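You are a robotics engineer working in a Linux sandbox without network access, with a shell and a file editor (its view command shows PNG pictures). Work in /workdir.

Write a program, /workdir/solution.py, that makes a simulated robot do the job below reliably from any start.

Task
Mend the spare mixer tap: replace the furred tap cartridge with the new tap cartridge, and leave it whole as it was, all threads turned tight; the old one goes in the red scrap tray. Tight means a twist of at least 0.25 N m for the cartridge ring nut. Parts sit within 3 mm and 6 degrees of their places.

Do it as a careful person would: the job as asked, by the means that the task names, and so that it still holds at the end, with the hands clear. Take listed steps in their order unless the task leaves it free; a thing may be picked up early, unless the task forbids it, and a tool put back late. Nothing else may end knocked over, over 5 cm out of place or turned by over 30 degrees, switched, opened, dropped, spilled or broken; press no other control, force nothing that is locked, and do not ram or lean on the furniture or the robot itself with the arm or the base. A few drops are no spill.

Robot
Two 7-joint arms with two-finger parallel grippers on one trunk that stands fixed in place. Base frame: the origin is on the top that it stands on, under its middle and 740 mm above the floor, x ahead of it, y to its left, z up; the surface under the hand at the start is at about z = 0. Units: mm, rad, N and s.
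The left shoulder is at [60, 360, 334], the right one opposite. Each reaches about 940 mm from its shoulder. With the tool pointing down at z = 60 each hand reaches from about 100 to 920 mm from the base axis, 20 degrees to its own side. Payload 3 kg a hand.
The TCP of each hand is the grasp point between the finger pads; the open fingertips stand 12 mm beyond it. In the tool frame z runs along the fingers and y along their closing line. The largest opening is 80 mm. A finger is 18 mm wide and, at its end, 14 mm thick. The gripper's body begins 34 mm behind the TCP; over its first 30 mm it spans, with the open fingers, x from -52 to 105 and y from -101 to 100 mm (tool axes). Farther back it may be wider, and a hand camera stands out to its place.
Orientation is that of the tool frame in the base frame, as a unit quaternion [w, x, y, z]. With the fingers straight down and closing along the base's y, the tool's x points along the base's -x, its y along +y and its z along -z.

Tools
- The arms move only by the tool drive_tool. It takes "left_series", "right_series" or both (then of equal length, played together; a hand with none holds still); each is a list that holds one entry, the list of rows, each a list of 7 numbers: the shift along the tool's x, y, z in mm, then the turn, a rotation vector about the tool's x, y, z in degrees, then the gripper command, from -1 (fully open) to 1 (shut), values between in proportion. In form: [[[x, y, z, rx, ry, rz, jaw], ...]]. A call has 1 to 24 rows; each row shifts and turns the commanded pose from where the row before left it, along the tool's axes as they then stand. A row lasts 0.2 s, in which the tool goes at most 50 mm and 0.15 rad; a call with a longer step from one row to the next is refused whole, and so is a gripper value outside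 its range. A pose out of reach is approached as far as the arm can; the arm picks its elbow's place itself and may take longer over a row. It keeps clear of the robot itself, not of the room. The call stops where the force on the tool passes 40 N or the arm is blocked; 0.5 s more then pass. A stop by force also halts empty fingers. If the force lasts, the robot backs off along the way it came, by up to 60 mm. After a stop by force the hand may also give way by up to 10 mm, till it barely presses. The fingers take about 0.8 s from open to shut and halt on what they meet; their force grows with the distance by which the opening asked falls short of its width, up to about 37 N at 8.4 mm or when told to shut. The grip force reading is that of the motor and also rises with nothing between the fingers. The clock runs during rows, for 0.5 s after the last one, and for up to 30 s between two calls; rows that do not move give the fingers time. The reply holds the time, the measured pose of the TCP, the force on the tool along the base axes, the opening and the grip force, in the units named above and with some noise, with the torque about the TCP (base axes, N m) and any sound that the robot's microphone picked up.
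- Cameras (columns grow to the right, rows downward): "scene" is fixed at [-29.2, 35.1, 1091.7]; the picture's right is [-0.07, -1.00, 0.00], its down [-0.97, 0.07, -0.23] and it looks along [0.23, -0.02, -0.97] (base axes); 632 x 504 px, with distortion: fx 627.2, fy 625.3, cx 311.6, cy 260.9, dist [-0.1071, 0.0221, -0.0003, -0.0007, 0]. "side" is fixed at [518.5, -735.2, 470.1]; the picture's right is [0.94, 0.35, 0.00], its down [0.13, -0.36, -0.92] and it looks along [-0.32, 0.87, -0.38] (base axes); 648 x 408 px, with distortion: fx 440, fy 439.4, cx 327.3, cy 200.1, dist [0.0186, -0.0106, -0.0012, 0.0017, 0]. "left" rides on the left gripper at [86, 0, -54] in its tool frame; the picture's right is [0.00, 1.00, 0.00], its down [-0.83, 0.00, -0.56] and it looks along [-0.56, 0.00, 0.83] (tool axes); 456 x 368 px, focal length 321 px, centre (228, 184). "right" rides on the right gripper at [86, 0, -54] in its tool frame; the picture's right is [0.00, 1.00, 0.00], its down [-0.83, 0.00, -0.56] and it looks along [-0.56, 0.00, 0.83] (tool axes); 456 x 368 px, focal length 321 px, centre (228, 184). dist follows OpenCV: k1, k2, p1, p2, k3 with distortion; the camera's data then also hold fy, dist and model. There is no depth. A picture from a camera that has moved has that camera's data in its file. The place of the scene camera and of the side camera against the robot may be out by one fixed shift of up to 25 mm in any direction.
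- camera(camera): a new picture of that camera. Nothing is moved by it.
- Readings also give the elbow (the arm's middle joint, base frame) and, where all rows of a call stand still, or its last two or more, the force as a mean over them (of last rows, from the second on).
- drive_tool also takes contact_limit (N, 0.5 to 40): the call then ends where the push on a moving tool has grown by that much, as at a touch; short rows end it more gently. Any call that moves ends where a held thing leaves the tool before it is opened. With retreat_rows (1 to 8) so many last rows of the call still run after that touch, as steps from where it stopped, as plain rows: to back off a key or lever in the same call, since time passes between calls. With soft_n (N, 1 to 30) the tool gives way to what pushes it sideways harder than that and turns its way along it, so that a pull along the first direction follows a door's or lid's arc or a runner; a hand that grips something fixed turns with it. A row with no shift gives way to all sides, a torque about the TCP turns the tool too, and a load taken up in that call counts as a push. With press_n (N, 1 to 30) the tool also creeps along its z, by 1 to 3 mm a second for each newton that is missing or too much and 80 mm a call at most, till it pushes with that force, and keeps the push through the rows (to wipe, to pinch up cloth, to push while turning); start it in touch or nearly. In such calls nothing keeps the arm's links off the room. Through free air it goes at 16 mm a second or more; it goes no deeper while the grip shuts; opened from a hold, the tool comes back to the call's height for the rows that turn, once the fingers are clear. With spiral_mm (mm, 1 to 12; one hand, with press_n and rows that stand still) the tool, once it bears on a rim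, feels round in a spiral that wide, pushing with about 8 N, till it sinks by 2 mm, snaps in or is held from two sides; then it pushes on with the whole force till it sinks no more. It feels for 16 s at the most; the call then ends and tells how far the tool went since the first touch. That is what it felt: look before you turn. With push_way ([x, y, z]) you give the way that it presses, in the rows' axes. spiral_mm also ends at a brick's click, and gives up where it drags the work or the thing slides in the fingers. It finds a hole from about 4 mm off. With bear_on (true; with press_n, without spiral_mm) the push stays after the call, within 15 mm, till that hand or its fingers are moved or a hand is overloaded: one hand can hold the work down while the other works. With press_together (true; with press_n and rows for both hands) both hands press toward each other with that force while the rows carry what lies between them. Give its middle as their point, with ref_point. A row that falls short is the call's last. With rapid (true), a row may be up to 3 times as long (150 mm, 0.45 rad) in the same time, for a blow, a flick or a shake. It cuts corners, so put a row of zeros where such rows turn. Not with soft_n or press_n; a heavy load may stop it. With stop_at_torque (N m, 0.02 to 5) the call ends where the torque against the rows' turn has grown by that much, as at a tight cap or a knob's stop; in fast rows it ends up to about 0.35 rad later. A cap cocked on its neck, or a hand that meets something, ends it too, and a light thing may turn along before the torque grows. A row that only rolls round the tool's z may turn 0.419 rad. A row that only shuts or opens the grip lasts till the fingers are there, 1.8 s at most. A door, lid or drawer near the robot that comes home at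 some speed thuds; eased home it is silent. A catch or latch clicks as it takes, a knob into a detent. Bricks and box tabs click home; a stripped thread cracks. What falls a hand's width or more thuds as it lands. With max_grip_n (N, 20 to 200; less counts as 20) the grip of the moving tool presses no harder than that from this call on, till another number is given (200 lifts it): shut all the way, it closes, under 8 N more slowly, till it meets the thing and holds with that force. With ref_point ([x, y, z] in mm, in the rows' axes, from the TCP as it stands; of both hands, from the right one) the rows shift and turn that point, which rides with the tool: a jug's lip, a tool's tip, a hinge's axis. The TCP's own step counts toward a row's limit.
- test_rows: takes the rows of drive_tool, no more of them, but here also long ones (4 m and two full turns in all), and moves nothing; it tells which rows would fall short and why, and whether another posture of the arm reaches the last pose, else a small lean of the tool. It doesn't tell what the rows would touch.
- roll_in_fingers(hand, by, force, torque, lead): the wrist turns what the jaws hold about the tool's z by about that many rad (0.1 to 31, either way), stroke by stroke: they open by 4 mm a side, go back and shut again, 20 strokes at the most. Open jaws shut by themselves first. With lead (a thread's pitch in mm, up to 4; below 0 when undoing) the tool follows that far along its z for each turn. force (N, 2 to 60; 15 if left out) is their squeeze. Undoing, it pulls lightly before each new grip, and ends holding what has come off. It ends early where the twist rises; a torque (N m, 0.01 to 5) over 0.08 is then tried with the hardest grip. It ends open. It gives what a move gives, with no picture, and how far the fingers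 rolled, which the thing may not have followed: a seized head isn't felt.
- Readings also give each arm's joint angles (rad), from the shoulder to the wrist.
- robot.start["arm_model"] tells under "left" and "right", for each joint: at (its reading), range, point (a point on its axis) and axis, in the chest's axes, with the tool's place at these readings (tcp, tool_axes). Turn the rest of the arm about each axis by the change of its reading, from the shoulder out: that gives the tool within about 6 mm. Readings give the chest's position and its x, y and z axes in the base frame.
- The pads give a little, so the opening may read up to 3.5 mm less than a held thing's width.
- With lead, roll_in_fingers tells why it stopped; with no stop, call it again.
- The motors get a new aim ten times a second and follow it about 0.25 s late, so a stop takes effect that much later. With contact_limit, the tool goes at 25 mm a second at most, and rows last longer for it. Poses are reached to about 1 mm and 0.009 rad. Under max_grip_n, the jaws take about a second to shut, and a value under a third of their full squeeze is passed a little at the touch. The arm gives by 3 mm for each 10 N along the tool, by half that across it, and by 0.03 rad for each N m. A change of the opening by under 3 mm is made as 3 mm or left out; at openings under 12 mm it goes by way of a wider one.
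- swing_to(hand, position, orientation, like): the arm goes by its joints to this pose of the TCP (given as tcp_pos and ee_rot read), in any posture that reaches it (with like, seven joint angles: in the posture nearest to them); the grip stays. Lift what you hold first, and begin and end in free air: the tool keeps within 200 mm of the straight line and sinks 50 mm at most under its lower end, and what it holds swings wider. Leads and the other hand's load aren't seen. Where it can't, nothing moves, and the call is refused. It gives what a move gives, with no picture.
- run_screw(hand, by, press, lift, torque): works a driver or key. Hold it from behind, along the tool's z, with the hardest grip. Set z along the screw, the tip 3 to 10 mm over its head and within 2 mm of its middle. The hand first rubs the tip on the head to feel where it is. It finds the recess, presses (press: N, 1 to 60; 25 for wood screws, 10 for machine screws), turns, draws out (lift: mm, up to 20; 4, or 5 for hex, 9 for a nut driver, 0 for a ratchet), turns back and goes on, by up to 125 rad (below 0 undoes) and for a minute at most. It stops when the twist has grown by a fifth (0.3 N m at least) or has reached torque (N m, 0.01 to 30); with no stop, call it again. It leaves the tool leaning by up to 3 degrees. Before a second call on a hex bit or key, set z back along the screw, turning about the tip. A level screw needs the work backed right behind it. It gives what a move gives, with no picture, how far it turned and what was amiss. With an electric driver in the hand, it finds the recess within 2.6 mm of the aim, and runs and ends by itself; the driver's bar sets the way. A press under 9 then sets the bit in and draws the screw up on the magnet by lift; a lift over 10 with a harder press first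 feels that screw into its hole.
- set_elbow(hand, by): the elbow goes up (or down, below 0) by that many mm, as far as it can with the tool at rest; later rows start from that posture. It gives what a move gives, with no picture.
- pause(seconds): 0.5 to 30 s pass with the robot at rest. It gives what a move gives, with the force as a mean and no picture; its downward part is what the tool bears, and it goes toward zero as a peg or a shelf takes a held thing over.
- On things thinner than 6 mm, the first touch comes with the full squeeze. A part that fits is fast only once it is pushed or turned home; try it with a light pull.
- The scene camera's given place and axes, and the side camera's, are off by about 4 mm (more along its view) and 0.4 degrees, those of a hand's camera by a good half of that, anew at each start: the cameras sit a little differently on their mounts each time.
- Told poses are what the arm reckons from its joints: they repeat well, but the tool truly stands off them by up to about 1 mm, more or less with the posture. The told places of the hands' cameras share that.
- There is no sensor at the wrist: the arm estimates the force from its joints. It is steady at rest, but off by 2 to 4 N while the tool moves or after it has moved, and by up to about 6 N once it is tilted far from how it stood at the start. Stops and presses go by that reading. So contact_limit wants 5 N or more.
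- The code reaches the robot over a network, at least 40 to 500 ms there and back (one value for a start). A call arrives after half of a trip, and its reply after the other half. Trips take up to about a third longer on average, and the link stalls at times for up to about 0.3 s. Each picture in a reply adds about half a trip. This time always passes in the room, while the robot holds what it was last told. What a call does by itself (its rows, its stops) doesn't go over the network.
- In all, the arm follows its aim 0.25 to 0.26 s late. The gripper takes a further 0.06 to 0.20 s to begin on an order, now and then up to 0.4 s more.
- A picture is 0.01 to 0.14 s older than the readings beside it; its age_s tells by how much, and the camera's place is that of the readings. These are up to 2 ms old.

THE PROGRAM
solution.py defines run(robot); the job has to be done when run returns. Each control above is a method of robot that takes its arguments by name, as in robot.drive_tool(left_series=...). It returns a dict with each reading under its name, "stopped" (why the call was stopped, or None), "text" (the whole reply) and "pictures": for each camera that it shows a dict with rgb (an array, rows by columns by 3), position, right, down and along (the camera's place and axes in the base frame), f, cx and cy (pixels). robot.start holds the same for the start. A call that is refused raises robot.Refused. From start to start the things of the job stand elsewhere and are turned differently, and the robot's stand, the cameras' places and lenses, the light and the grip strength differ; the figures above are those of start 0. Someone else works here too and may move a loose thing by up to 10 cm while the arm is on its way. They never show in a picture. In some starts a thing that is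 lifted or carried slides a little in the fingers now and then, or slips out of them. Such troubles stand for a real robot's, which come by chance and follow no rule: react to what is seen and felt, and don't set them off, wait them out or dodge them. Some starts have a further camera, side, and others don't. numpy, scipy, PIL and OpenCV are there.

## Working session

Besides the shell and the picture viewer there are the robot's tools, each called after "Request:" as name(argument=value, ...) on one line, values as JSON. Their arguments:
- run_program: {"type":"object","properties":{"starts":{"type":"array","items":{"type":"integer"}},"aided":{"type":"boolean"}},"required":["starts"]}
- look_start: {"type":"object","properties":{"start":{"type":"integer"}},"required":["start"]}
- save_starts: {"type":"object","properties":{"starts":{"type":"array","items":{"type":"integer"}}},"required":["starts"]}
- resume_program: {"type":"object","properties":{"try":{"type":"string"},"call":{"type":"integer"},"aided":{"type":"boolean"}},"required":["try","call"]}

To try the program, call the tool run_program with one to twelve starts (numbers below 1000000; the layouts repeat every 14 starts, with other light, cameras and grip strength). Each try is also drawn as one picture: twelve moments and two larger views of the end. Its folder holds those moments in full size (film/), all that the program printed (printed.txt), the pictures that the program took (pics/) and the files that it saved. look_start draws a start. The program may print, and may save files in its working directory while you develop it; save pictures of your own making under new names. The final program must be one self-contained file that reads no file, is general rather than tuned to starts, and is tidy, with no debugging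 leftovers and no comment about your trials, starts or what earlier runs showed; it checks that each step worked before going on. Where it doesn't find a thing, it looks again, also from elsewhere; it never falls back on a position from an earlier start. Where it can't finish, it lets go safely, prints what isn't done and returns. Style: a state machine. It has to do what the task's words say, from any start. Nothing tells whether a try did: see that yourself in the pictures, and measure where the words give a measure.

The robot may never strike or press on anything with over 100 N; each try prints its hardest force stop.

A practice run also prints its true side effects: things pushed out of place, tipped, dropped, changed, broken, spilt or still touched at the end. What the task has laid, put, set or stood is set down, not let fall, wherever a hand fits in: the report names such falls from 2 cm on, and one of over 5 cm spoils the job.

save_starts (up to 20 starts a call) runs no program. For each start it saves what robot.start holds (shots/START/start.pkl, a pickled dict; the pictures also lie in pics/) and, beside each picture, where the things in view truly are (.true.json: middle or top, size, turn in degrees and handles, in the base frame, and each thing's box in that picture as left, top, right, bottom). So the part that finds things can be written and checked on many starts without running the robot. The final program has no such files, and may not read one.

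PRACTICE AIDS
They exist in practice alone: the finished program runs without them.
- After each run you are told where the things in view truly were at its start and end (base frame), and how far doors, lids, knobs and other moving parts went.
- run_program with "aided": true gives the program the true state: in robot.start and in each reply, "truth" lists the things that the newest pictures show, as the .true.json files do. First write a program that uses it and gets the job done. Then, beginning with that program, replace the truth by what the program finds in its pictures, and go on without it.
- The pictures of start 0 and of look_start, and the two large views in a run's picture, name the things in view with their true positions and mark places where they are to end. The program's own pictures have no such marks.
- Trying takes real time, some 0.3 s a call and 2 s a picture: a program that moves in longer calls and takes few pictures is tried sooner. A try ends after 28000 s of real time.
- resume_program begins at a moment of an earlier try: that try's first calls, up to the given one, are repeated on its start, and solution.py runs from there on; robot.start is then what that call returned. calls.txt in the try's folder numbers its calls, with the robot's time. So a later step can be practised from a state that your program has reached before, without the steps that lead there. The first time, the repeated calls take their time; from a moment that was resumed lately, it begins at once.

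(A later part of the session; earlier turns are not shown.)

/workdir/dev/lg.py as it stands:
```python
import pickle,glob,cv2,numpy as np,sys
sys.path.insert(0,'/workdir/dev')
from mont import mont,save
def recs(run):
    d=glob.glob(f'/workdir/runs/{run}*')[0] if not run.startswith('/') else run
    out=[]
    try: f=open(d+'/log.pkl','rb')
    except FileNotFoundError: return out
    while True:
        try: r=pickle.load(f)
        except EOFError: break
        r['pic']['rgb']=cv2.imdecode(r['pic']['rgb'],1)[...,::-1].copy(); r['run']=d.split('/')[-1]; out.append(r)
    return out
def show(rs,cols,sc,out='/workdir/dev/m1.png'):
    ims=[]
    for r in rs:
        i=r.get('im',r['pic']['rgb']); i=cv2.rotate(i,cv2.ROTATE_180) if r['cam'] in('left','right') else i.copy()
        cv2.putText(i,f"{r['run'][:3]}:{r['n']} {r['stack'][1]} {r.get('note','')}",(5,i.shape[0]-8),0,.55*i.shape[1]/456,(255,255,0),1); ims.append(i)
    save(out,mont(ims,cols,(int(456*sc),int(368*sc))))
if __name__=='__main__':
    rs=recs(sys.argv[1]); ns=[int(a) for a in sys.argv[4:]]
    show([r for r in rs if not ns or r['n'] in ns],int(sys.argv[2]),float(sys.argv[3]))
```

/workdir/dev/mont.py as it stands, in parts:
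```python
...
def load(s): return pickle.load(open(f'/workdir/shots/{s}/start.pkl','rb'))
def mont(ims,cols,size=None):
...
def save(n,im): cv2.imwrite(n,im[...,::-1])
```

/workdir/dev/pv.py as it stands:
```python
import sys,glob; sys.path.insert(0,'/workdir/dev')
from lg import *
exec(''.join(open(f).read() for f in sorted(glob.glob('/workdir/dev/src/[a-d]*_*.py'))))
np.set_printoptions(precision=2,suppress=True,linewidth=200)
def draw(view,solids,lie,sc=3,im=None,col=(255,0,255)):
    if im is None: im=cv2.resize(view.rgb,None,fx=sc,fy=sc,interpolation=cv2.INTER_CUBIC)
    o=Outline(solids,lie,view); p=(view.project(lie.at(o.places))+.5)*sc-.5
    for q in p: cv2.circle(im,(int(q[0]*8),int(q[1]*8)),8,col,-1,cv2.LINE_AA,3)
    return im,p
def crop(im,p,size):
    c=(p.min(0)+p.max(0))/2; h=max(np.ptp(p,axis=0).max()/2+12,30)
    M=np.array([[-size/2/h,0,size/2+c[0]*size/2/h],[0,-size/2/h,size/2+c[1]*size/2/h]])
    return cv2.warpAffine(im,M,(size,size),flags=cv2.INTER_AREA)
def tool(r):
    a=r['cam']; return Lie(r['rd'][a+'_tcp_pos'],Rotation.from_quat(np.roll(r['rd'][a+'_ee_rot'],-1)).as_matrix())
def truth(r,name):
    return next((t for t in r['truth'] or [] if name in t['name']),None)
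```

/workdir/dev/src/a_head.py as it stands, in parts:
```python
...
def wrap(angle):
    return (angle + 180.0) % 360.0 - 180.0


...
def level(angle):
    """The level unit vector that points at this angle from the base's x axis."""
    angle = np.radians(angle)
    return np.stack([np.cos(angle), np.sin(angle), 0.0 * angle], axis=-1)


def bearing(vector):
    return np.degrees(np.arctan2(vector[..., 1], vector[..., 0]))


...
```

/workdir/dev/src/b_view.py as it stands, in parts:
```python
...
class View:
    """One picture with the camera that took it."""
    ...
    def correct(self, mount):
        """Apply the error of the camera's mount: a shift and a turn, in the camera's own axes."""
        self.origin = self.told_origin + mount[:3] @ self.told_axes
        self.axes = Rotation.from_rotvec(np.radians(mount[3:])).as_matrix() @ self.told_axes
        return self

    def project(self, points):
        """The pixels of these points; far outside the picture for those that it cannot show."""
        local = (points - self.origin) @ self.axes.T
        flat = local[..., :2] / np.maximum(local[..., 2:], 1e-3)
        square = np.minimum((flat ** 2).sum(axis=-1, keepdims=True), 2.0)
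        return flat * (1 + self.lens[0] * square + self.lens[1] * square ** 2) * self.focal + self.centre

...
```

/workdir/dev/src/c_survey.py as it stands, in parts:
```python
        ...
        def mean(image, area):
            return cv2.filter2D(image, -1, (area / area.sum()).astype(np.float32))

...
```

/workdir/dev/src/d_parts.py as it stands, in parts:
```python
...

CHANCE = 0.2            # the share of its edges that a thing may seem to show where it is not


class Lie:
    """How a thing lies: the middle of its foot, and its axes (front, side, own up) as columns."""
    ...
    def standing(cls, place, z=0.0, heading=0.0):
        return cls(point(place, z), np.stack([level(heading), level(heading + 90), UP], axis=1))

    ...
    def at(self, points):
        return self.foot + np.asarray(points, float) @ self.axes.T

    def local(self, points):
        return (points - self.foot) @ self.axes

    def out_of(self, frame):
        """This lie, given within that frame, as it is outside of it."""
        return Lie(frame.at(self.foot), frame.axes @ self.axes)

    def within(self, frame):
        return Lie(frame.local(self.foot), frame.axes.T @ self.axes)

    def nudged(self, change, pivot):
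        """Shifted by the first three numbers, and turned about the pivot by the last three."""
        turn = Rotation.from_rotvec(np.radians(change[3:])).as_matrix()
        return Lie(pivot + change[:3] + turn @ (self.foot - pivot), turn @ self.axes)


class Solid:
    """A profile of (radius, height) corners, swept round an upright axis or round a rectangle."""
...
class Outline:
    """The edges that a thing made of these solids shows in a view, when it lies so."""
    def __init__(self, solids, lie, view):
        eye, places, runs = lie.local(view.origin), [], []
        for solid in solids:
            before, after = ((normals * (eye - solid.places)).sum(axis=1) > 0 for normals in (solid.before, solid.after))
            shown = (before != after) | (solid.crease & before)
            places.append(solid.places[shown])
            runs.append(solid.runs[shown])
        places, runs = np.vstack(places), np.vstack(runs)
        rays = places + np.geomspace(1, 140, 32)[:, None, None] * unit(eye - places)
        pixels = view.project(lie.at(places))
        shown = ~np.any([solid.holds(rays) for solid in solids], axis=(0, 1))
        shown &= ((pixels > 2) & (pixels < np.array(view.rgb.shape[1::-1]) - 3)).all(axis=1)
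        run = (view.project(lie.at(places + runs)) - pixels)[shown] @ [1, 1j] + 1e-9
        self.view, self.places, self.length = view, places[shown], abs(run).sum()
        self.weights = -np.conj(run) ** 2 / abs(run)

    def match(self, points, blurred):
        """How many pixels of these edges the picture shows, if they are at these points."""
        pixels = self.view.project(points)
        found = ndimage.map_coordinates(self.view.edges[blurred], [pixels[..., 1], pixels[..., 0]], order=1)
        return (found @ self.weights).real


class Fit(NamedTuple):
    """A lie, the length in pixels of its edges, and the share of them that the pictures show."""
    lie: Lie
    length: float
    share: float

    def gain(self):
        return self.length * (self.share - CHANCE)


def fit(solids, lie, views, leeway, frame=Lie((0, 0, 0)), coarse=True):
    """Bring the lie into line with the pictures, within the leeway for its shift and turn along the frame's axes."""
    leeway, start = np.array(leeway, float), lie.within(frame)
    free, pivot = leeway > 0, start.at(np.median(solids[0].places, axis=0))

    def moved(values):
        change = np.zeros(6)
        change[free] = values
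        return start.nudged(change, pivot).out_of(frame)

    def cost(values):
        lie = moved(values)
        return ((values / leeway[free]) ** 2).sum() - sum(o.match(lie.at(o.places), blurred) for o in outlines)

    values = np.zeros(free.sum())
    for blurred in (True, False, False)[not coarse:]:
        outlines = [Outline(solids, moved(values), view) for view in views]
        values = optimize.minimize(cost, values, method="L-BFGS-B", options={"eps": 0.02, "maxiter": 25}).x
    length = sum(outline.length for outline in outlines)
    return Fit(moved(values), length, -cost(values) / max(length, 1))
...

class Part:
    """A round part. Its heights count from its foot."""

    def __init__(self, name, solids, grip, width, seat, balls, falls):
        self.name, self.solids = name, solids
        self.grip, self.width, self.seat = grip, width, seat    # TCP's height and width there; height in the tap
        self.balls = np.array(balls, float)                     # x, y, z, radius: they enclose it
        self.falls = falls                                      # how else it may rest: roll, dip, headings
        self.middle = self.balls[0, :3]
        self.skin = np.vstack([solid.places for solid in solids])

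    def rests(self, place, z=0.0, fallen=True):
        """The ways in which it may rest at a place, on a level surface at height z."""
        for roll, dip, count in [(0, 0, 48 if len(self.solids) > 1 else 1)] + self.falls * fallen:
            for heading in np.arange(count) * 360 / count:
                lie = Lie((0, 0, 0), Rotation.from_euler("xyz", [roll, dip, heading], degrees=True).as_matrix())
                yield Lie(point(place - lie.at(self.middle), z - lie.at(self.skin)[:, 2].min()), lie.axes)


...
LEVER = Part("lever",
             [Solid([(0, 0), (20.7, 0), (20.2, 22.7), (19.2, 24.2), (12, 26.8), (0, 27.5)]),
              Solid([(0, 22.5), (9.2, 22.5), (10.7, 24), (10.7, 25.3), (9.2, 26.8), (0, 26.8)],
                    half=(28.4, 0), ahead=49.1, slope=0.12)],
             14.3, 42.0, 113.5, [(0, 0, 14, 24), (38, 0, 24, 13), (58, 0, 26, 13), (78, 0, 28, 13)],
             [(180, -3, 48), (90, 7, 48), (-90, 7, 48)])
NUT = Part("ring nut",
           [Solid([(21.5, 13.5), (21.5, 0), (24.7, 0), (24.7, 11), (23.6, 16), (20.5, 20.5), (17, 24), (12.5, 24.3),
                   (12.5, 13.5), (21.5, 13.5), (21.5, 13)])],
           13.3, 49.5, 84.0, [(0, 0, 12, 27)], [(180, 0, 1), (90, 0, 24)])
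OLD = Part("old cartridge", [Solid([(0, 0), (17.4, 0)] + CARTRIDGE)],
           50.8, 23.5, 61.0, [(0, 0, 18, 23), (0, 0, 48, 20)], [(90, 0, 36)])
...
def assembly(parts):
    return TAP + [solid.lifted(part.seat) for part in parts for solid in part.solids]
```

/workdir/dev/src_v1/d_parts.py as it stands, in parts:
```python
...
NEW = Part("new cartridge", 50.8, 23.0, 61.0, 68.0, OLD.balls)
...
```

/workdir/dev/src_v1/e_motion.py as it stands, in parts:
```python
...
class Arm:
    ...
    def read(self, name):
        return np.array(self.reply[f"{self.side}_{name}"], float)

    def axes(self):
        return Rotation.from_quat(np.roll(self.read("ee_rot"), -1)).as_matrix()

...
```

View /workdir/dev/m1.png

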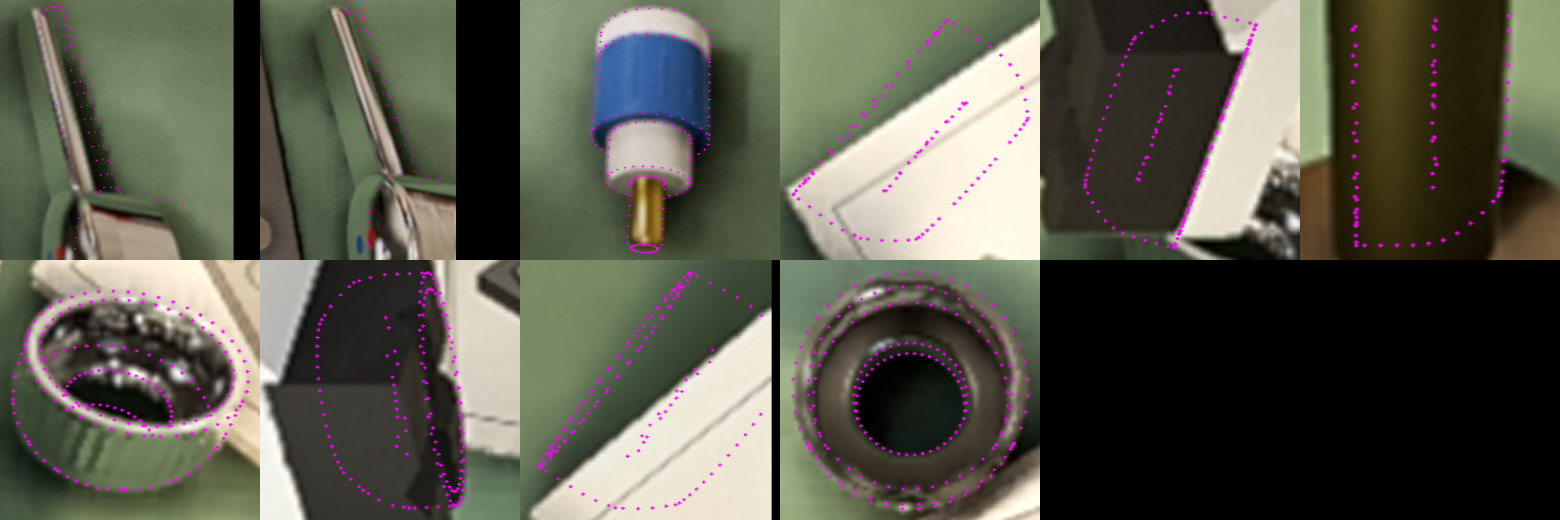

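```bash
cd /workdir/dev; python3 - <<'E'
s=open('src/d_parts.py').read()
i=s.index("        run = (view.project(lie.at(places + runs))"); j=s.index("class Part:")
s=s[:i]+'''        run = (view.project(lie.at(places + runs)) - pixels)[shown] @ [1, 1j] + 1e-9
        spots = pixels[shown] @ [1, 1j]
        apart = (spots[:, None] - spots) * abs(run) / run
        crowd = ((abs(apart.real) <= abs(run) / 2) & (abs(apart.imag) < 2)).sum(axis=1)
        self.view, self.places = view, places[shown]
        self.lengths, self.across = abs(run) / crowd, -np.conj(run) / run

    def found(self, points, blurred=False):
        """How well the picture shows each piece of edge, if the pieces are at these points."""
        pixels = self.view.project(points)
        edges = ndimage.map_coordinates(self.view.edges[blurred], [pixels[..., 1], pixels[..., 0]], order=1)
        return (edges * self.across).real

    def match(self, points, blurred=False):
        return self.found(points, blurred) @ self.lengths

    def share(self, lie):
        """The share of the edges that the picture shows, among those of the direction that does worst."""
        weights = self.lengths * (1 + (self.across * np.exp(0.25j * np.pi * np.arange(8))[:, None]).real) ** 2
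        return (weights @ self.found(lie.at(self.places)) / (weights.sum(axis=1) + 20)).min()


class Fit(NamedTuple):
    """A lie, the pixels of edge that speak for it, and the share of its edges in the view that shows it worst."""
    lie: Lie
    gain: float
    share: float


def best_of(fits):
    return max(fits, key=lambda found: found.gain * max(found.share, 0.01))


def polish(values, outlines_at, cost):
    """Minimise a cost on the blurred edges and then on the fine ones, with the outlines renewed in between."""
    for blurred in (True, False, False):
        outlines = outlines_at(values)
        values = optimize.minimize(cost, values, (outlines, blurred), method="L-BFGS-B",
                                   options={"eps": 0.02, "maxiter": 25}).x
    return values, outlines


def fit(solids, lie, views, leeway, frame=Lie((0, 0, 0))):
    """Bring the lie into line with the pictures, within the leeway for its shift and turn along the frame's axes."""
    leeway, start = np.array(leeway, float), lie.within(frame)
    free, pivot = leeway > 0, start.at(solids[0].places.mean(axis=0))

    def moved(values):
        change = np.zeros(6)
        change[free] = values
        return start.nudged(change, pivot).out_of(frame)

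    def cost(values, outlines, blurred):
        lie = moved(values)
        return 3 * ((values / leeway[free]) ** 2).sum() - sum(o.match(lie.at(o.places), blurred) for o in outlines)

    values, outlines = polish(np.zeros(free.sum()), lambda x: [Outline(solids, moved(x), view) for view in views], cost)
    gain = -cost(values, outlines, False) - CHANCE * sum(outline.lengths.sum() for outline in outlines)
    return Fit(moved(values), gain, min(outline.share(moved(values)) for outline in outlines))


def search(solids, lies, view, span, leeway):
    """Try each of these lies at level shifts within the span; fit the likeliest, and return the best fit."""
    steps = np.linspace(-span, span, int(span / 1.25) + 1)
    shifts = np.array([(x, y, 0) for x, y in product(steps, steps)])
    likely = []
    for lie in lies:
        outline = Outline(solids, lie, view)
        gains = outline.match(lie.at(outline.places) + shifts[:, None], True) - CHANCE / 2 * outline.lengths.sum()
        likely.append((gains.max(), Lie(lie.foot + shifts[gains.argmax()], lie.axes)))
    likely.sort(key=lambda item: -item[0])
    return best_of(fit(solids, lie, [view], leeway) for _, lie in likely[:6])


def calibrate(solids, lie, views):
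    """From views all round a standing thing, find both where it stands and the error of the camera's mount."""
    def placed(values):
        for view in views:
            view.correct(values[3:])
        return Lie.standing(lie.foot[:2] + values[:2], 0.0, lie.heading + values[2])

    def cost(values, outlines, blurred):
        lie = placed(values)
        return 10 * ((values[3:] / MOUNT_ERROR) ** 2).sum() - sum(o.match(lie.at(o.places), blurred) for o in outlines)

    values, _ = polish(np.zeros(9), lambda x: [Outline(solids, placed(x), view) for view in views], cost)
    return placed(values), values[3:]


'''+s[j:]
s=s.replace("CHANCE = 0.2            # the share of its edges that a thing may seem to show where it is not\n","CHANCE = 0.15           # the share of its edges that a thing may seem to show where it is not\nMOUNT_ERROR = np.array([2.0, 2.0, 2.0, 0.2, 0.2, 0.2])\n")
open('src/d_parts.py','w').write(s)
E
cat > t13.py <<'E'
from pv import *
import pickle,time
rng=np.random.default_rng(0); M={}
ALL=assembly([LEVER,NUT,OLD])
for d in sorted(glob.glob('../runs/027*')+glob.glob('../runs/024*')+glob.glob('../runs/031*')):
    run=d.split('/')[-1]; R=recs(run); rs=[r for r in R if r['cam']!='scene' and r['stack'][1]=='measure_tap']
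    if len(rs)<4: continue
    t=truth(rs[1],'ring nut'); tap=Lie.standing(t['centre'],0,truth(rs[1],'lever')['yaw']-90); t0=time.time()
    V=[View(r['pic']) for r in rs]; rough=tap.foot+np.r_[rng.uniform(-22,22,2),0]
    f=search(ALL,[Lie.standing(rough,0,h+2.5) for h in range(0,360,6)],V[0],32,(9,9,3,0,0,9)); t1=time.time()
    l,m=calibrate(ALL,f.lie,V); M[run]=m
    print(run[4:],(f.lie.foot-tap.foot).round(1),round(wrap(f.lie.heading-tap.heading),1),round(f.share,2),'|',(l.foot-tap.foot)[:2].round(1),round(wrap(l.heading-tap.heading),1),m.round(1),round(fit(ALL,l,V,(1,1,0,0,0,1)).share,2),round(t1-t0),round(time.time()-t1))
    out=[]
    for r in R:
        if r['cam']!=rs[0]['cam'] or r['stack'][1] not in('grip_on_tap',): continue
        parts={'lever_off':[LEVER,NUT,OLD],'nut_off':[NUT,OLD],'old_out':[OLD]}[r['stack'][2]]
        v=View(r['pic']).correct(m); T=tool(r); o=r['rd'][r['cam']+'_opening']
        f=fit(assembly(parts),l,[v],(2,2,2,0,0,0))
        if o<parts[0].width+3: out.append('y %.1f %.1f;'%(T.local(l.at((0,0,T.foot[2])))[1],T.local(f.lie.at((0,0,T.foot[2])))[1]))
        elif T.foot[2]>parts[0].seat+parts[0].grip+10: out.append(str(((f.lie.foot-l.foot)@T.axes).round(1)))
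    print('      ',*out)
pickle.dump(M,open('mounts3.pkl','wb'))
E
timeout 578 python3 t13.py
```

```text
start14 [ 0.3  1.8 -2.6] -0.4 0.51 | [-0.5 -0.6] -0.4 [-0.3  0.9 -3.5 -0.4 -0.1  0.1] 0.39 3 1
       [-0. -0. -0.] y 0.8 0.7; [-0.5 -0.2  0.5] y 0.5 0.4; [-0.6 -0.3  0.5] y 0.2 0.0;
start15 [-0.7  1.3 -1.8] 0.1 0.5 | [-0.8 -0.2] 0.4 [ 0.1  0.2 -3.8 -0.  -0.1  0.3] 0.16 3 1
       [-0.1 -0.1 -0. ] y 0.5 0.2; [-0.1 -0.2  0.3] y -0.3 -0.3; [ 0.3 -0.  -0.2] y 0.4 0.0;
start25 [1.2 0.5 0.4] -0.0 0.54 | [ 0.5 -0. ] -0.0 [ 0.1 -0.5 -1.3 -0.  -0.1 -0.1] 0.15 4 1
       [-0.3 -0.2 -0.2] y -0.2 -0.5; [-0.1 -0.2 -0.3] y -0.8 -1.1;
start28 [ 0.3  1.5 -2.7] -0.3 0.51 | [0.6 0.9] -0.1 [-0.3  1.6 -1.1 -0.1  0.   0.1] 0.4 4 1
       [-0.5  0.   0.6] y -0.7 -1.0; [-0.1 -0.4  0.6] y -0.3 -0.7; [-0.4 -0.4  0.7] y -0.4 -0.8;
start29 [-5.4  1.5  1.5] -0.1 0.42 | [-1.1  1. ] 0.4 [-0.4  2.9  3.3 -0.1 -0.1  0.3] 0.19 4 1
       [ 0.   0.1 -0.9] y 1.5 1.3; [ 0.4  0.2 -0.1] y -0.7 -0.7; [-0.3  0.2 -0.4] y 0.6 0.5;
start33 [1.9 0.7 0.7] 0.4 0.5 | [-0.4 -0.2] 0.1 [ 0.2 -0.5 -0.5 -0.3 -0.4 -0.1] 0.42 3 1
       [-0.4  0.4  0.1] y 0.4 0.7; [-0.4  0.2  0.4] y 0.5 0.8; [-0.6  0.1  0.6] y 0.9 1.0;
start34 [ 1.4 -3.7  0.7] 0.0 0.52 | [ 0.3 -0.5] -0.1 [ 1.3  1.7  1.6 -0.  -0.2 -0.1] 0.4 3 1
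       [-0.2  0.4  0.1] y -0.4 -0.4; [ 0.  -0.2 -0.1] y -0.5 -0.7; [-0.3 -0.   0.1] y -0.1 -0.2;
start35 [-1.5 -1.2  0.4] -0.1 0.53 | [ 0.3 -0.8] 0.1 [-1.6  1.4  0.6 -0.1 -0.1  0.1] 0.43 3 1
       [-0.2  0.2 -0.6] y -0.7 -0.5; [-0.   0.  -0.3] y -0.8 -1.2; [-0.2  0.1  0. ] y -0.6 -0.7;
start36 [ 1.   4.5 -1.1] 0.2 0.51 | [ 0.2 -0.3] 0.2 [-1.6 -2.2 -2.1 -0.3 -0.2  0. ] 0.38 3 1
       [-0.  -0.2 -0.1] y -0.1 -0.3; [-0.5 -0.4  0.5] y -0.3 -0.7; [-0.5 -0.3  0.6] y 0.1 -0.4;
start37 [ 0.4 -3.6  2.8] -0.1 0.53 | [-1.1 -1.1] 0.2 [ 1.9 -0.2  2.9  0.  -0.1  0.2] 0.34 3 1
       [-0.3  0.   0.4] y 0.7 0.5; [0.1 0.1 0.2] y 0.1 -0.0; [-0.  -0.1  0.2] y 0.6 0.3;
start38 [-1.4 -4.7  4.1] 0.3 0.44 | [-1.  -0.9] -0.0 [-1.2  1.4  3.8  0.  -0.1 -0. ] 0.39 3 1
       [ 0.   0.4 -0.6] y 1.3 1.6; [-0.   0.1  0.1] y 0.5 0.9; [-0.2  0.1 -0.1] y 1.0 0.9;
start39 [ 3.5 -1.9 -0.6] -0.2 0.49 | [ 0.1 -0. ] 0.2 [ 1.6 -2.3 -2.7 -0.1 -0.1  0.3] 0.17 3 1
       [-0.5  0.   0.6] y -1.0 -0.9; [ 0.1 -0.1  0.2] y 0.8 0.7; [-0.2 -0.1 -0.2] y 0.1 -0.2;
start33 [1.9 0.7 0.5] 1.0 0.48 | [-0.4 -0.2] 0.2 [ 0.4 -0.7 -0.8 -0.2 -0.3 -0.2] 0.42 3 1
       [-0.   0.1 -0.4] y 0.7 0.9; [0.3 0.1 0.2] y 0.8 1.1; [-0.2  0.2  0.2] y 0.0 0.6;
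start35 [-1.4 -1.3  0.3] -0.1 0.5 | [ 0.2 -0.7] 0.1 [-1.7  1.3  0.8 -0.1 -0.1  0.1] 0.41 4 1
       [-0.2 -0.1 -0.1] y -0.0 -0.1; [-0.2 -0.2  0.1] y -0.5 -0.6; [-0.3 -0.2  0.3] y -0.9 -0.9;
```

```bash
cd /workdir/dev; cat > t14.py <<'E'
from pv import *
import pickle,time
M=pickle.load(open('mounts3.pkl','rb')); ims=[]
NM={LEVER:'mixer lever',NUT:'ring nut',OLD:'furred',NEW:'new tap'}
def held(part,v,T,hold):
    lie=hold.out_of(T); piv=hold.at((0,0,part.grip))
    return best_of(fit(part.solids,hold.nudged(np.array([0,0,dz,0,0,0.]),piv).out_of(T),[v],(3,2,4,0,4,0),T) for dz in(0,4))
for run in list(M)[int(sys.argv[1]):int(sys.argv[2])]:
    R=recs(run); print(run[4:],end=' '); last=None
    for r in R:
        if r['cam']=='scene' or r['stack'][1] not in('_held','lower_onto_tap','park'): continue
        o=r['rd'][r['cam']+'_opening']; T=tool(r)
        if o<15 or o>55 or abs(T.axes[2,2])<.99: continue
        c=[p for p in NM if abs(p.width-o)<3.5 and truth(r,NM[p]) and np.linalg.norm((truth(r,NM[p])['centre']-T.foot)[:2])<(40 if p is LEVER else 8)]
        if not c: continue
        part=c[0]; t=truth(r,NM[part]); h=t['yaw']-90 if part is LEVER else bearing(-T.axes[:,0])
        hold=Lie.standing(T.foot,T.foot[2]-part.grip,h).within(T)
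        v=View(r['pic']).correct(M[run]); f=held(part,v,T,hold); g=f.lie.within(T)
        if part is not last: print('\n   ',part.name[:5],end=' '); last=part
        print('%.1f,%.1f,%.1f t%.0f s%.2f|'%(*(g.foot-[0,0,part.grip]),np.degrees(np.arctan2(g.axes[0,2],-g.axes[2,2])),f.share),end=' ')
        if f.share<.2: im,p=draw(v,part.solids,f.lie,3); ims.append(crop(im,p,260))
    print()
if ims: save('m1.png',mont(ims[:18],6))
E
timeout 578 python3 t14.py 3 11
```

```text
start28 
    lever -5.3,-0.1,3.8 t2 s0.26| -1.4,-0.8,-0.2 t-0 s0.36| -1.1,-0.9,-0.1 t-1 s0.37| 
    ring  -1.5,-0.9,1.4 t3 s0.38| -2.3,-0.6,2.8 t2 s0.33| 0.1,-1.0,1.2 t-1 s0.37| 
    old c -3.1,-0.9,2.0 t1 s0.32| 
    new c 2.2,-0.5,1.0 t-3 s0.41| -1.0,-0.9,1.8 t-2 s0.45| -0.7,-1.3,1.5 t-2 s0.46| 1.1,-1.3,0.4 t-3 s0.33| 
    ring  -0.5,-0.6,0.9 t-1 s0.47| -2.4,-0.5,1.2 t3 s0.36| -1.2,-0.4,0.4 t1 s0.34| -1.2,-0.5,2.1 t-2 s0.22| 
    lever -1.1,0.5,2.3 t0 s0.25| -4.3,-0.3,2.9 t1 s0.31| -1.9,0.6,-0.5 t3 s0.18| -1.7,-1.2,0.7 t1 s0.29| 
start29 
    lever -0.7,0.8,0.5 t-0 s0.24| -0.5,0.5,-0.2 t-2 s0.27| -0.6,0.3,-0.5 t-1 s0.25| 
    ring  1.0,0.9,-1.3 t-1 s0.41| 0.6,0.9,-1.4 t-1 s0.46| 1.0,0.9,-1.0 t-1 s0.55| 
    old c -0.7,0.4,0.8 t-0 s0.41| 
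    new c 1.2,0.6,-0.2 t-3 s0.42| 0.2,0.3,0.0 t-1 s0.38| -0.3,0.5,-0.1 t-1 s0.38| 0.1,0.4,-0.1 t0 s0.32| 
    ring  -0.3,0.9,0.3 t-0 s0.47| -0.7,0.9,-0.7 t3 s0.36| -0.2,0.9,0.6 t-1 s0.35| -0.5,0.7,1.1 t-1 s0.29| 
    lever 0.0,0.7,-0.4 t-2 s0.26| 0.9,0.9,-0.3 t-2 s0.27| -0.5,0.5,0.1 t-0 s0.21| -2.9,1.8,2.0 t2 s0.29| 
start33 
    lever -0.3,0.6,1.0 t0 s0.26| -0.2,0.7,1.1 t0 s0.36| 4.3,1.7,3.3 t0 s0.30| 
    ring  -0.8,-0.1,1.2 t-1 s0.41| 0.1,1.1,1.2 t-1 s0.48| -0.3,0.6,1.0 t-1 s0.48| 
    old c -2.8,1.1,1.1 t2 s0.40| 
    new c 1.5,0.8,1.0 t-3 s0.44| -0.3,0.6,1.4 t0 s0.48| -0.2,0.6,1.2 t0 s0.47| 3.2,0.6,-0.0 t-3 s0.36| 
    ring  -0.0,0.8,1.2 t-1 s0.47| -1.9,-0.4,1.7 t1 s0.31| -1.5,-0.5,1.3 t-1 s0.33| -1.0,-0.2,1.2 t-0 s0.30| 
    lever 0.5,0.4,-0.3 t-2 s0.40| -0.9,0.2,0.6 t0 s0.32| -1.4,0.5,0.6 t0 s0.23| -0.7,0.4,-0.6 t0 s0.32| 
start34 
    lever 1.0,0.1,-0.8 t-0 s0.36| 0.8,0.2,0.3 t-1 s0.31| 0.8,0.4,-0.1 t-1 s0.29| 
    ring  -0.3,0.3,0.5 t-1 s0.42| -0.6,1.0,-0.0 t-0 s0.45| -0.3,0.5,0.2 t-1 s0.43| 
    old c -1.7,-0.2,1.3 t-0 s0.32| 
    new c -1.3,-0.5,-0.1 t1 s0.48| -0.4,-0.1,-0.3 t1 s0.46| -0.8,-0.2,0.3 t0 s0.45| 0.3,-0.2,-0.6 t0 s0.35| 
    ring  0.9,0.4,0.7 t-1 s0.46| 0.5,0.4,0.8 t-1 s0.39| 0.7,0.5,1.0 t-0 s0.40| -0.1,0.7,1.6 t-1 s0.31| 
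    lever 1.5,0.3,-0.4 t-2 s0.30| -0.7,-1.1,1.4 t1 s0.36| 2.1,-0.4,-1.2 t-2 s0.33| -1.0,0.7,3.3 t-1 s0.25| 
start35 
    lever 0.7,-0.2,-0.3 t0 s0.36| 1.0,-0.8,-0.5 t-0 s0.35| 1.0,-1.1,0.2 t-2 s0.42| 
    ring  -0.2,0.3,0.1 t-1 s0.40| -0.0,0.7,-0.2 t-1 s0.42| 0.2,0.6,-0.1 t-1 s0.42| 
    old c -1.0,-0.3,0.8 t-1 s0.34| 
    new c 0.8,-0.7,1.0 t-4 s0.43| -1.2,-0.4,2.6 t0 s0.45| -0.8,-0.3,1.4 t-2 s0.45| 3.7,-0.6,-0.3 t-5 s0.34| 
    ring  0.4,-0.9,1.1 t-1 s0.52| -1.2,0.7,2.1 t0 s0.36| -1.4,0.5,1.6 t1 s0.33| -0.6,0.4,2.2 t-3 s0.28| 
    lever 0.2,-1.1,-0.8 t-0 s0.37| 0.4,-0.4,-0.5 t-0 s0.35| -0.2,-0.4,-0.5 t-0 s0.37| 0.2,-0.3,-0.6 t1 s0.36| 
start36 
    lever 0.0,-0.5,-0.6 t-0 s0.34| -1.5,1.1,1.5 t2 s0.24| 0.1,-1.0,-0.5 t-1 s0.42| 
    ring  -1.2,-0.0,2.1 t1 s0.29| -1.1,-0.1,1.7 t1 s0.38| 0.1,-0.0,1.0 t-1 s0.39| 
    old c -2.2,-0.5,1.4 t1 s0.36| 
    new c 1.0,-0.4,1.0 t-3 s0.46| -1.2,-0.7,1.1 t-0 s0.44| -1.2,-0.7,1.5 t-0 s0.45| -0.0,-0.9,0.2 t0 s0.36| 
    ring  -0.4,-0.0,1.1 t-1 s0.47| -0.1,0.0,1.3 t-1 s0.47| 0.1,0.1,5.3 t1 s0.43| -0.4,-0.0,5.2 t1 s0.41| 0.2,-0.2,5.0 t1 s0.35| 
start37 
    lever -2.5,-0.2,2.8 t0 s0.32| -2.0,-0.4,3.3 t1 s0.34| 0.5,-0.6,0.5 t-0 s0.36| 
    ring  -0.4,0.5,-0.3 t1 s0.38| -0.1,0.8,0.5 t-0 s0.37| -1.0,0.6,0.9 t1 s0.31| 
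    old c -1.2,0.3,1.0 t2 s0.36| -1.5,0.5,1.1 t2 s0.36| 
    new c 0.4,0.0,-0.2 t-3 s0.41| -0.3,0.1,-0.3 t0 s0.41| 0.3,0.3,0.2 t-1 s0.38| 3.5,0.0,-0.9 t-3 s0.31| 
    ring  1.8,-0.7,1.1 t-0 s0.45| -0.5,0.2,2.1 t0 s0.33| 0.3,0.3,1.4 t-1 s0.37| 0.0,-0.3,1.0 t0 s0.34| 
start38 
    lever -1.6,0.2,2.0 t1 s0.30| -2.9,1.6,3.7 t1 s0.27| 0.8,0.1,0.3 t-0 s0.31| 
    ring  -0.4,0.6,0.7 t-1 s0.35| -1.0,0.8,0.8 t1 s0.34| 0.1,0.8,0.2 t-1 s0.34| 
    old c -0.8,0.9,0.8 t-0 s0.35| 
    new c 0.8,0.8,0.4 t-0 s0.44| 0.4,0.8,0.2 t0 s0.45| 0.6,0.9,0.2 t0 s0.44| -0.7,0.8,0.0 t1 s0.33| 
    ring  -0.3,0.7,-0.3 t-1 s0.50| -1.3,0.7,0.6 t1 s0.34| -1.3,0.3,0.6 t0 s0.40| -0.5,0.6,0.1 t-0 s0.32| 
```

```bash
cd /workdir/dev; cat > t15.py <<'E'
from pv import *
import pickle,time
M=pickle.load(open('mounts3.pkl','rb')); ims=[]
NM={LEVER:'mixer lever',NUT:'ring nut',OLD:'furred',NEW:'new tap'}
for run in ['027_start37']:
    for r in recs(run):
        if r['cam']=='scene' or r['stack'][1] not in('_held','lower_onto_tap'): continue
        o=r['rd'][r['cam']+'_opening']; T=tool(r)
        if o<15 or o>55 or abs(T.axes[2,2])<.99: continue
        c=[p for p in NM if abs(p.width-o)<3.5 and truth(r,NM[p]) and np.linalg.norm((truth(r,NM[p])['centre']-T.foot)[:2])<(40 if p is LEVER else 8)]
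        if not c or c[0] is NUT: continue
        part=c[0]; t=truth(r,NM[part]); h=t['yaw']-90 if part is LEVER else bearing(-T.axes[:,0])
        lie=Lie.standing(T.foot,T.foot[2]-part.grip,h)
        v=View(r['pic']).correct(M[run]); f=fit(part.solids,lie,[v],(.3,2,4,0,0,0),T)
        im,p=draw(v,part.solids,f.lie,3); im=cv2.rotate(im,cv2.ROTATE_180)[:600,384:984]; ims.append(im)
save('m1.png',mont(ims[:8],4,(450,450)))
E
python3 t15.py
```

```text
(no output)
```

View /workdir/dev/m1.png

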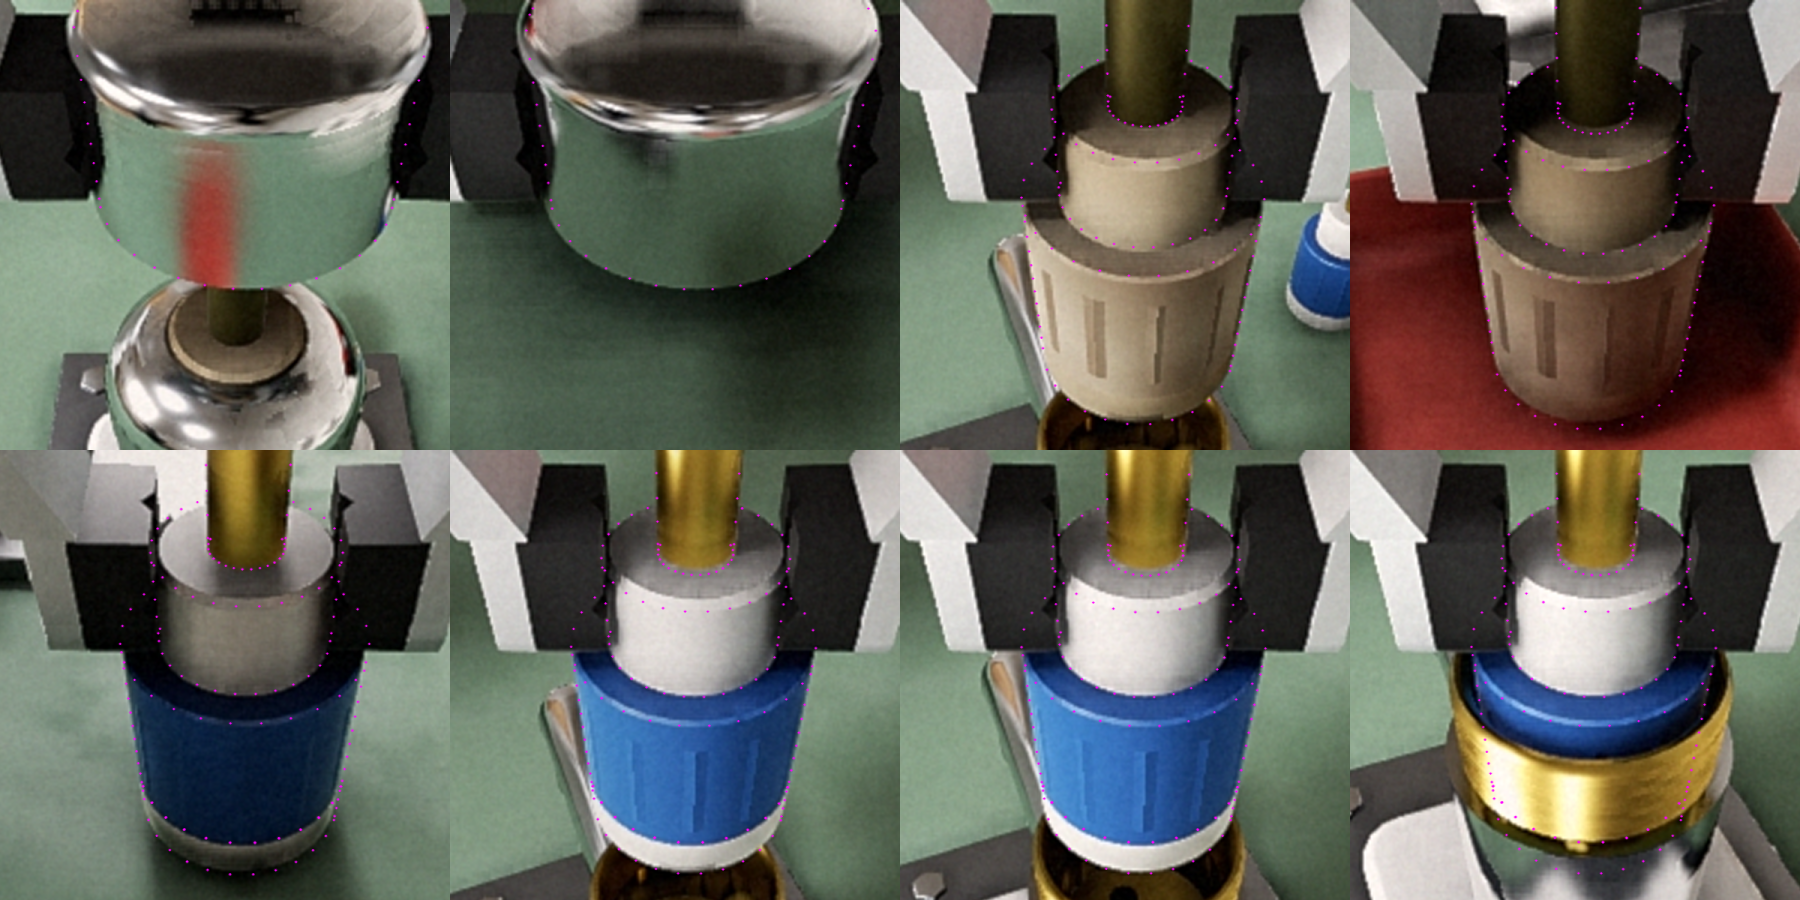

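```bash
cd /workdir/dev; cat > t16.py <<'E'
from pv import *
import pickle,time
M=pickle.load(open('mounts3.pkl','rb'))
NM={LEVER:'mixer lever',NUT:'ring nut',NEW:'new tap'}
D={p:[] for p in NM}
for run in M:
    for r in recs(run):
        if r['cam']=='scene' or r['stack'][1] not in('_held','park','_loose','pick'): continue
        o=r['rd'][r['cam']+'_opening']; T=tool(r)
        if abs(T.axes[2,2])<.999: continue
        for part in NM:
            t=truth(r,NM[part])
            if not t or t['tilt']>1: continue
            h=t['yaw']-90 if part is LEVER else 0; c=np.array(t['centre'])-34*level(h)*(part is LEVER)
            if np.linalg.norm((c-T.foot)[:2])>4: continue
            v=View(r['pic']).correct(M[run])
            if abs(part.width-o)<3.5: D[part].append([v,Lie.standing(T.foot,T.foot[2]-part.grip,h),T,(.5,2,2,0,0,0)])
            elif c[2]<40 and part is NEW: D[part].append([v,Lie.standing(c,0,h),T,(2,2,.5,0,0,0)])
def build(part,P):
    globals().update(P)
    if part is NEW: return [Solid([(0,0),(c0,0),(cr-.1,cb),(cr-.1,cw),(cr,cw),(cr,ch-c1),(cr-c1,ch),(kr,ch),(kr,kh-c2),(kr-c2,kh),(sr,kh),(sr,66),(3.6,67.5),(0,68)])]
    if part is LEVER: return [Solid([(0,0),(lr0,0),(lr,lh),(lr2,lh2),(12,26.8),(0,27.5)]),LEVER.solids[1]]
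    return [Solid([(21.5,13.5),(21.5,0),(n0,0),(nr,11),(23.6,16),(20.5,20.5),(17,24),(ni,nt),(ni,13.5),(21.5,13.5),(21.5,13)])]
PP={NEW:dict(c0=16.5,cb=1.1,cr=17.4,cw=9.1,ch=35.3,c1=.8,kr=12,kh=48.8,c2=1,sr=4.7),LEVER:dict(lr0=20.7,lr=20.4,lh=22.3,lr2=19.2,lh2=24.2),NUT:dict(n0=24.7,nr=24.7,ni=12.5,nt=24.3)}
for part,P in PP.items():
    for rnd in range(3):
        S=build(part,P); F=[fit(S,l,[v],lw,T) for v,l,T,lw in D[part]]
        def sc(P):
            S=build(part,P); return sum((o:=Outline(S,f.lie,d[0])).match(f.lie.at(o.places))-.15*o.lengths.sum() for f,d in zip(F,D[part]))
        best=sc(P)
        for k in P:
            for sg in(.2,-.2):
                while (s:=sc({**P,k:P[k]+sg}))>best: best=s; P[k]+=sg
    print(part.name,len(F),round(np.mean([f.share for f in F]),3),{k:round(v,1) for k,v in P.items()})
    for lw in((.7,2,4,0,2,0),(.7,2,4,0,5,0)):
      E=[]
      for v,l,T,w in D[part]:
        if w[0]>1: continue
        g=fit(S,l,[v],lw,T).lie.within(T); E.append([*(g.foot-[0,0,part.grip]),np.degrees(np.arctan2(g.axes[0,2],-g.axes[2,2]))])
      print('  mean',np.mean(E,0),'sd',np.std(E,0),'max',abs(np.array(E)).max(0))
E
sed -i 's/start.at(solids\[0\].places.mean(axis=0))/start.at(solids[0].places.mean(axis=0)) * (not frame.foot.any())/' src/d_parts.py; timeout 578 python3 t16.py 2>&1 | grep -v Warn
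```

```text
new cartridge 54 0.525 {'c0': 16.5, 'cb': 1.1, 'cr': 17.4, 'cw': 8.7, 'ch': 35.1, 'c1': 0.8, 'kr': 12, 'kh': 49.0, 'c2': 1.2, 'sr': 4.7}
  mean [ 0.01 -0.01  0.08 -0.31] sd [0.64 0.59 0.61 0.25] max [1.07 0.96 1.45 0.69]
  mean [ 0.01 -0.01  0.08 -0.31] sd [0.64 0.59 0.6  0.25] max [1.08 0.95 1.36 0.76]
lever 52 0.31 {'lr0': 20.7, 'lr': 20.4, 'lh': 23.5, 'lr2': 20.2, 'lh2': 24.0}
  mean [-0.16 -0.28  0.4  -0.31] sd [0.51 0.81 0.64 0.69] max [1.23 1.48 1.57 2.78]
  mean [-0.14 -0.27  0.39 -0.32] sd [0.52 0.81 0.68 0.78] max [1.45 1.49 1.67 3.08]
ring nut 57 0.404 {'n0': 24.7, 'nr': 24.9, 'ni': 12.5, 'nt': 24.5}
  mean [-0.43  0.22  0.69 -0.11] sd [0.62 0.63 0.71 0.86] max [2.55 1.28 1.85 3.01]
  mean [-0.5   0.2   0.73  0.05] sd [0.73 0.62 0.72 1.34] max [2.73 1.28 2.13 5.11]
```

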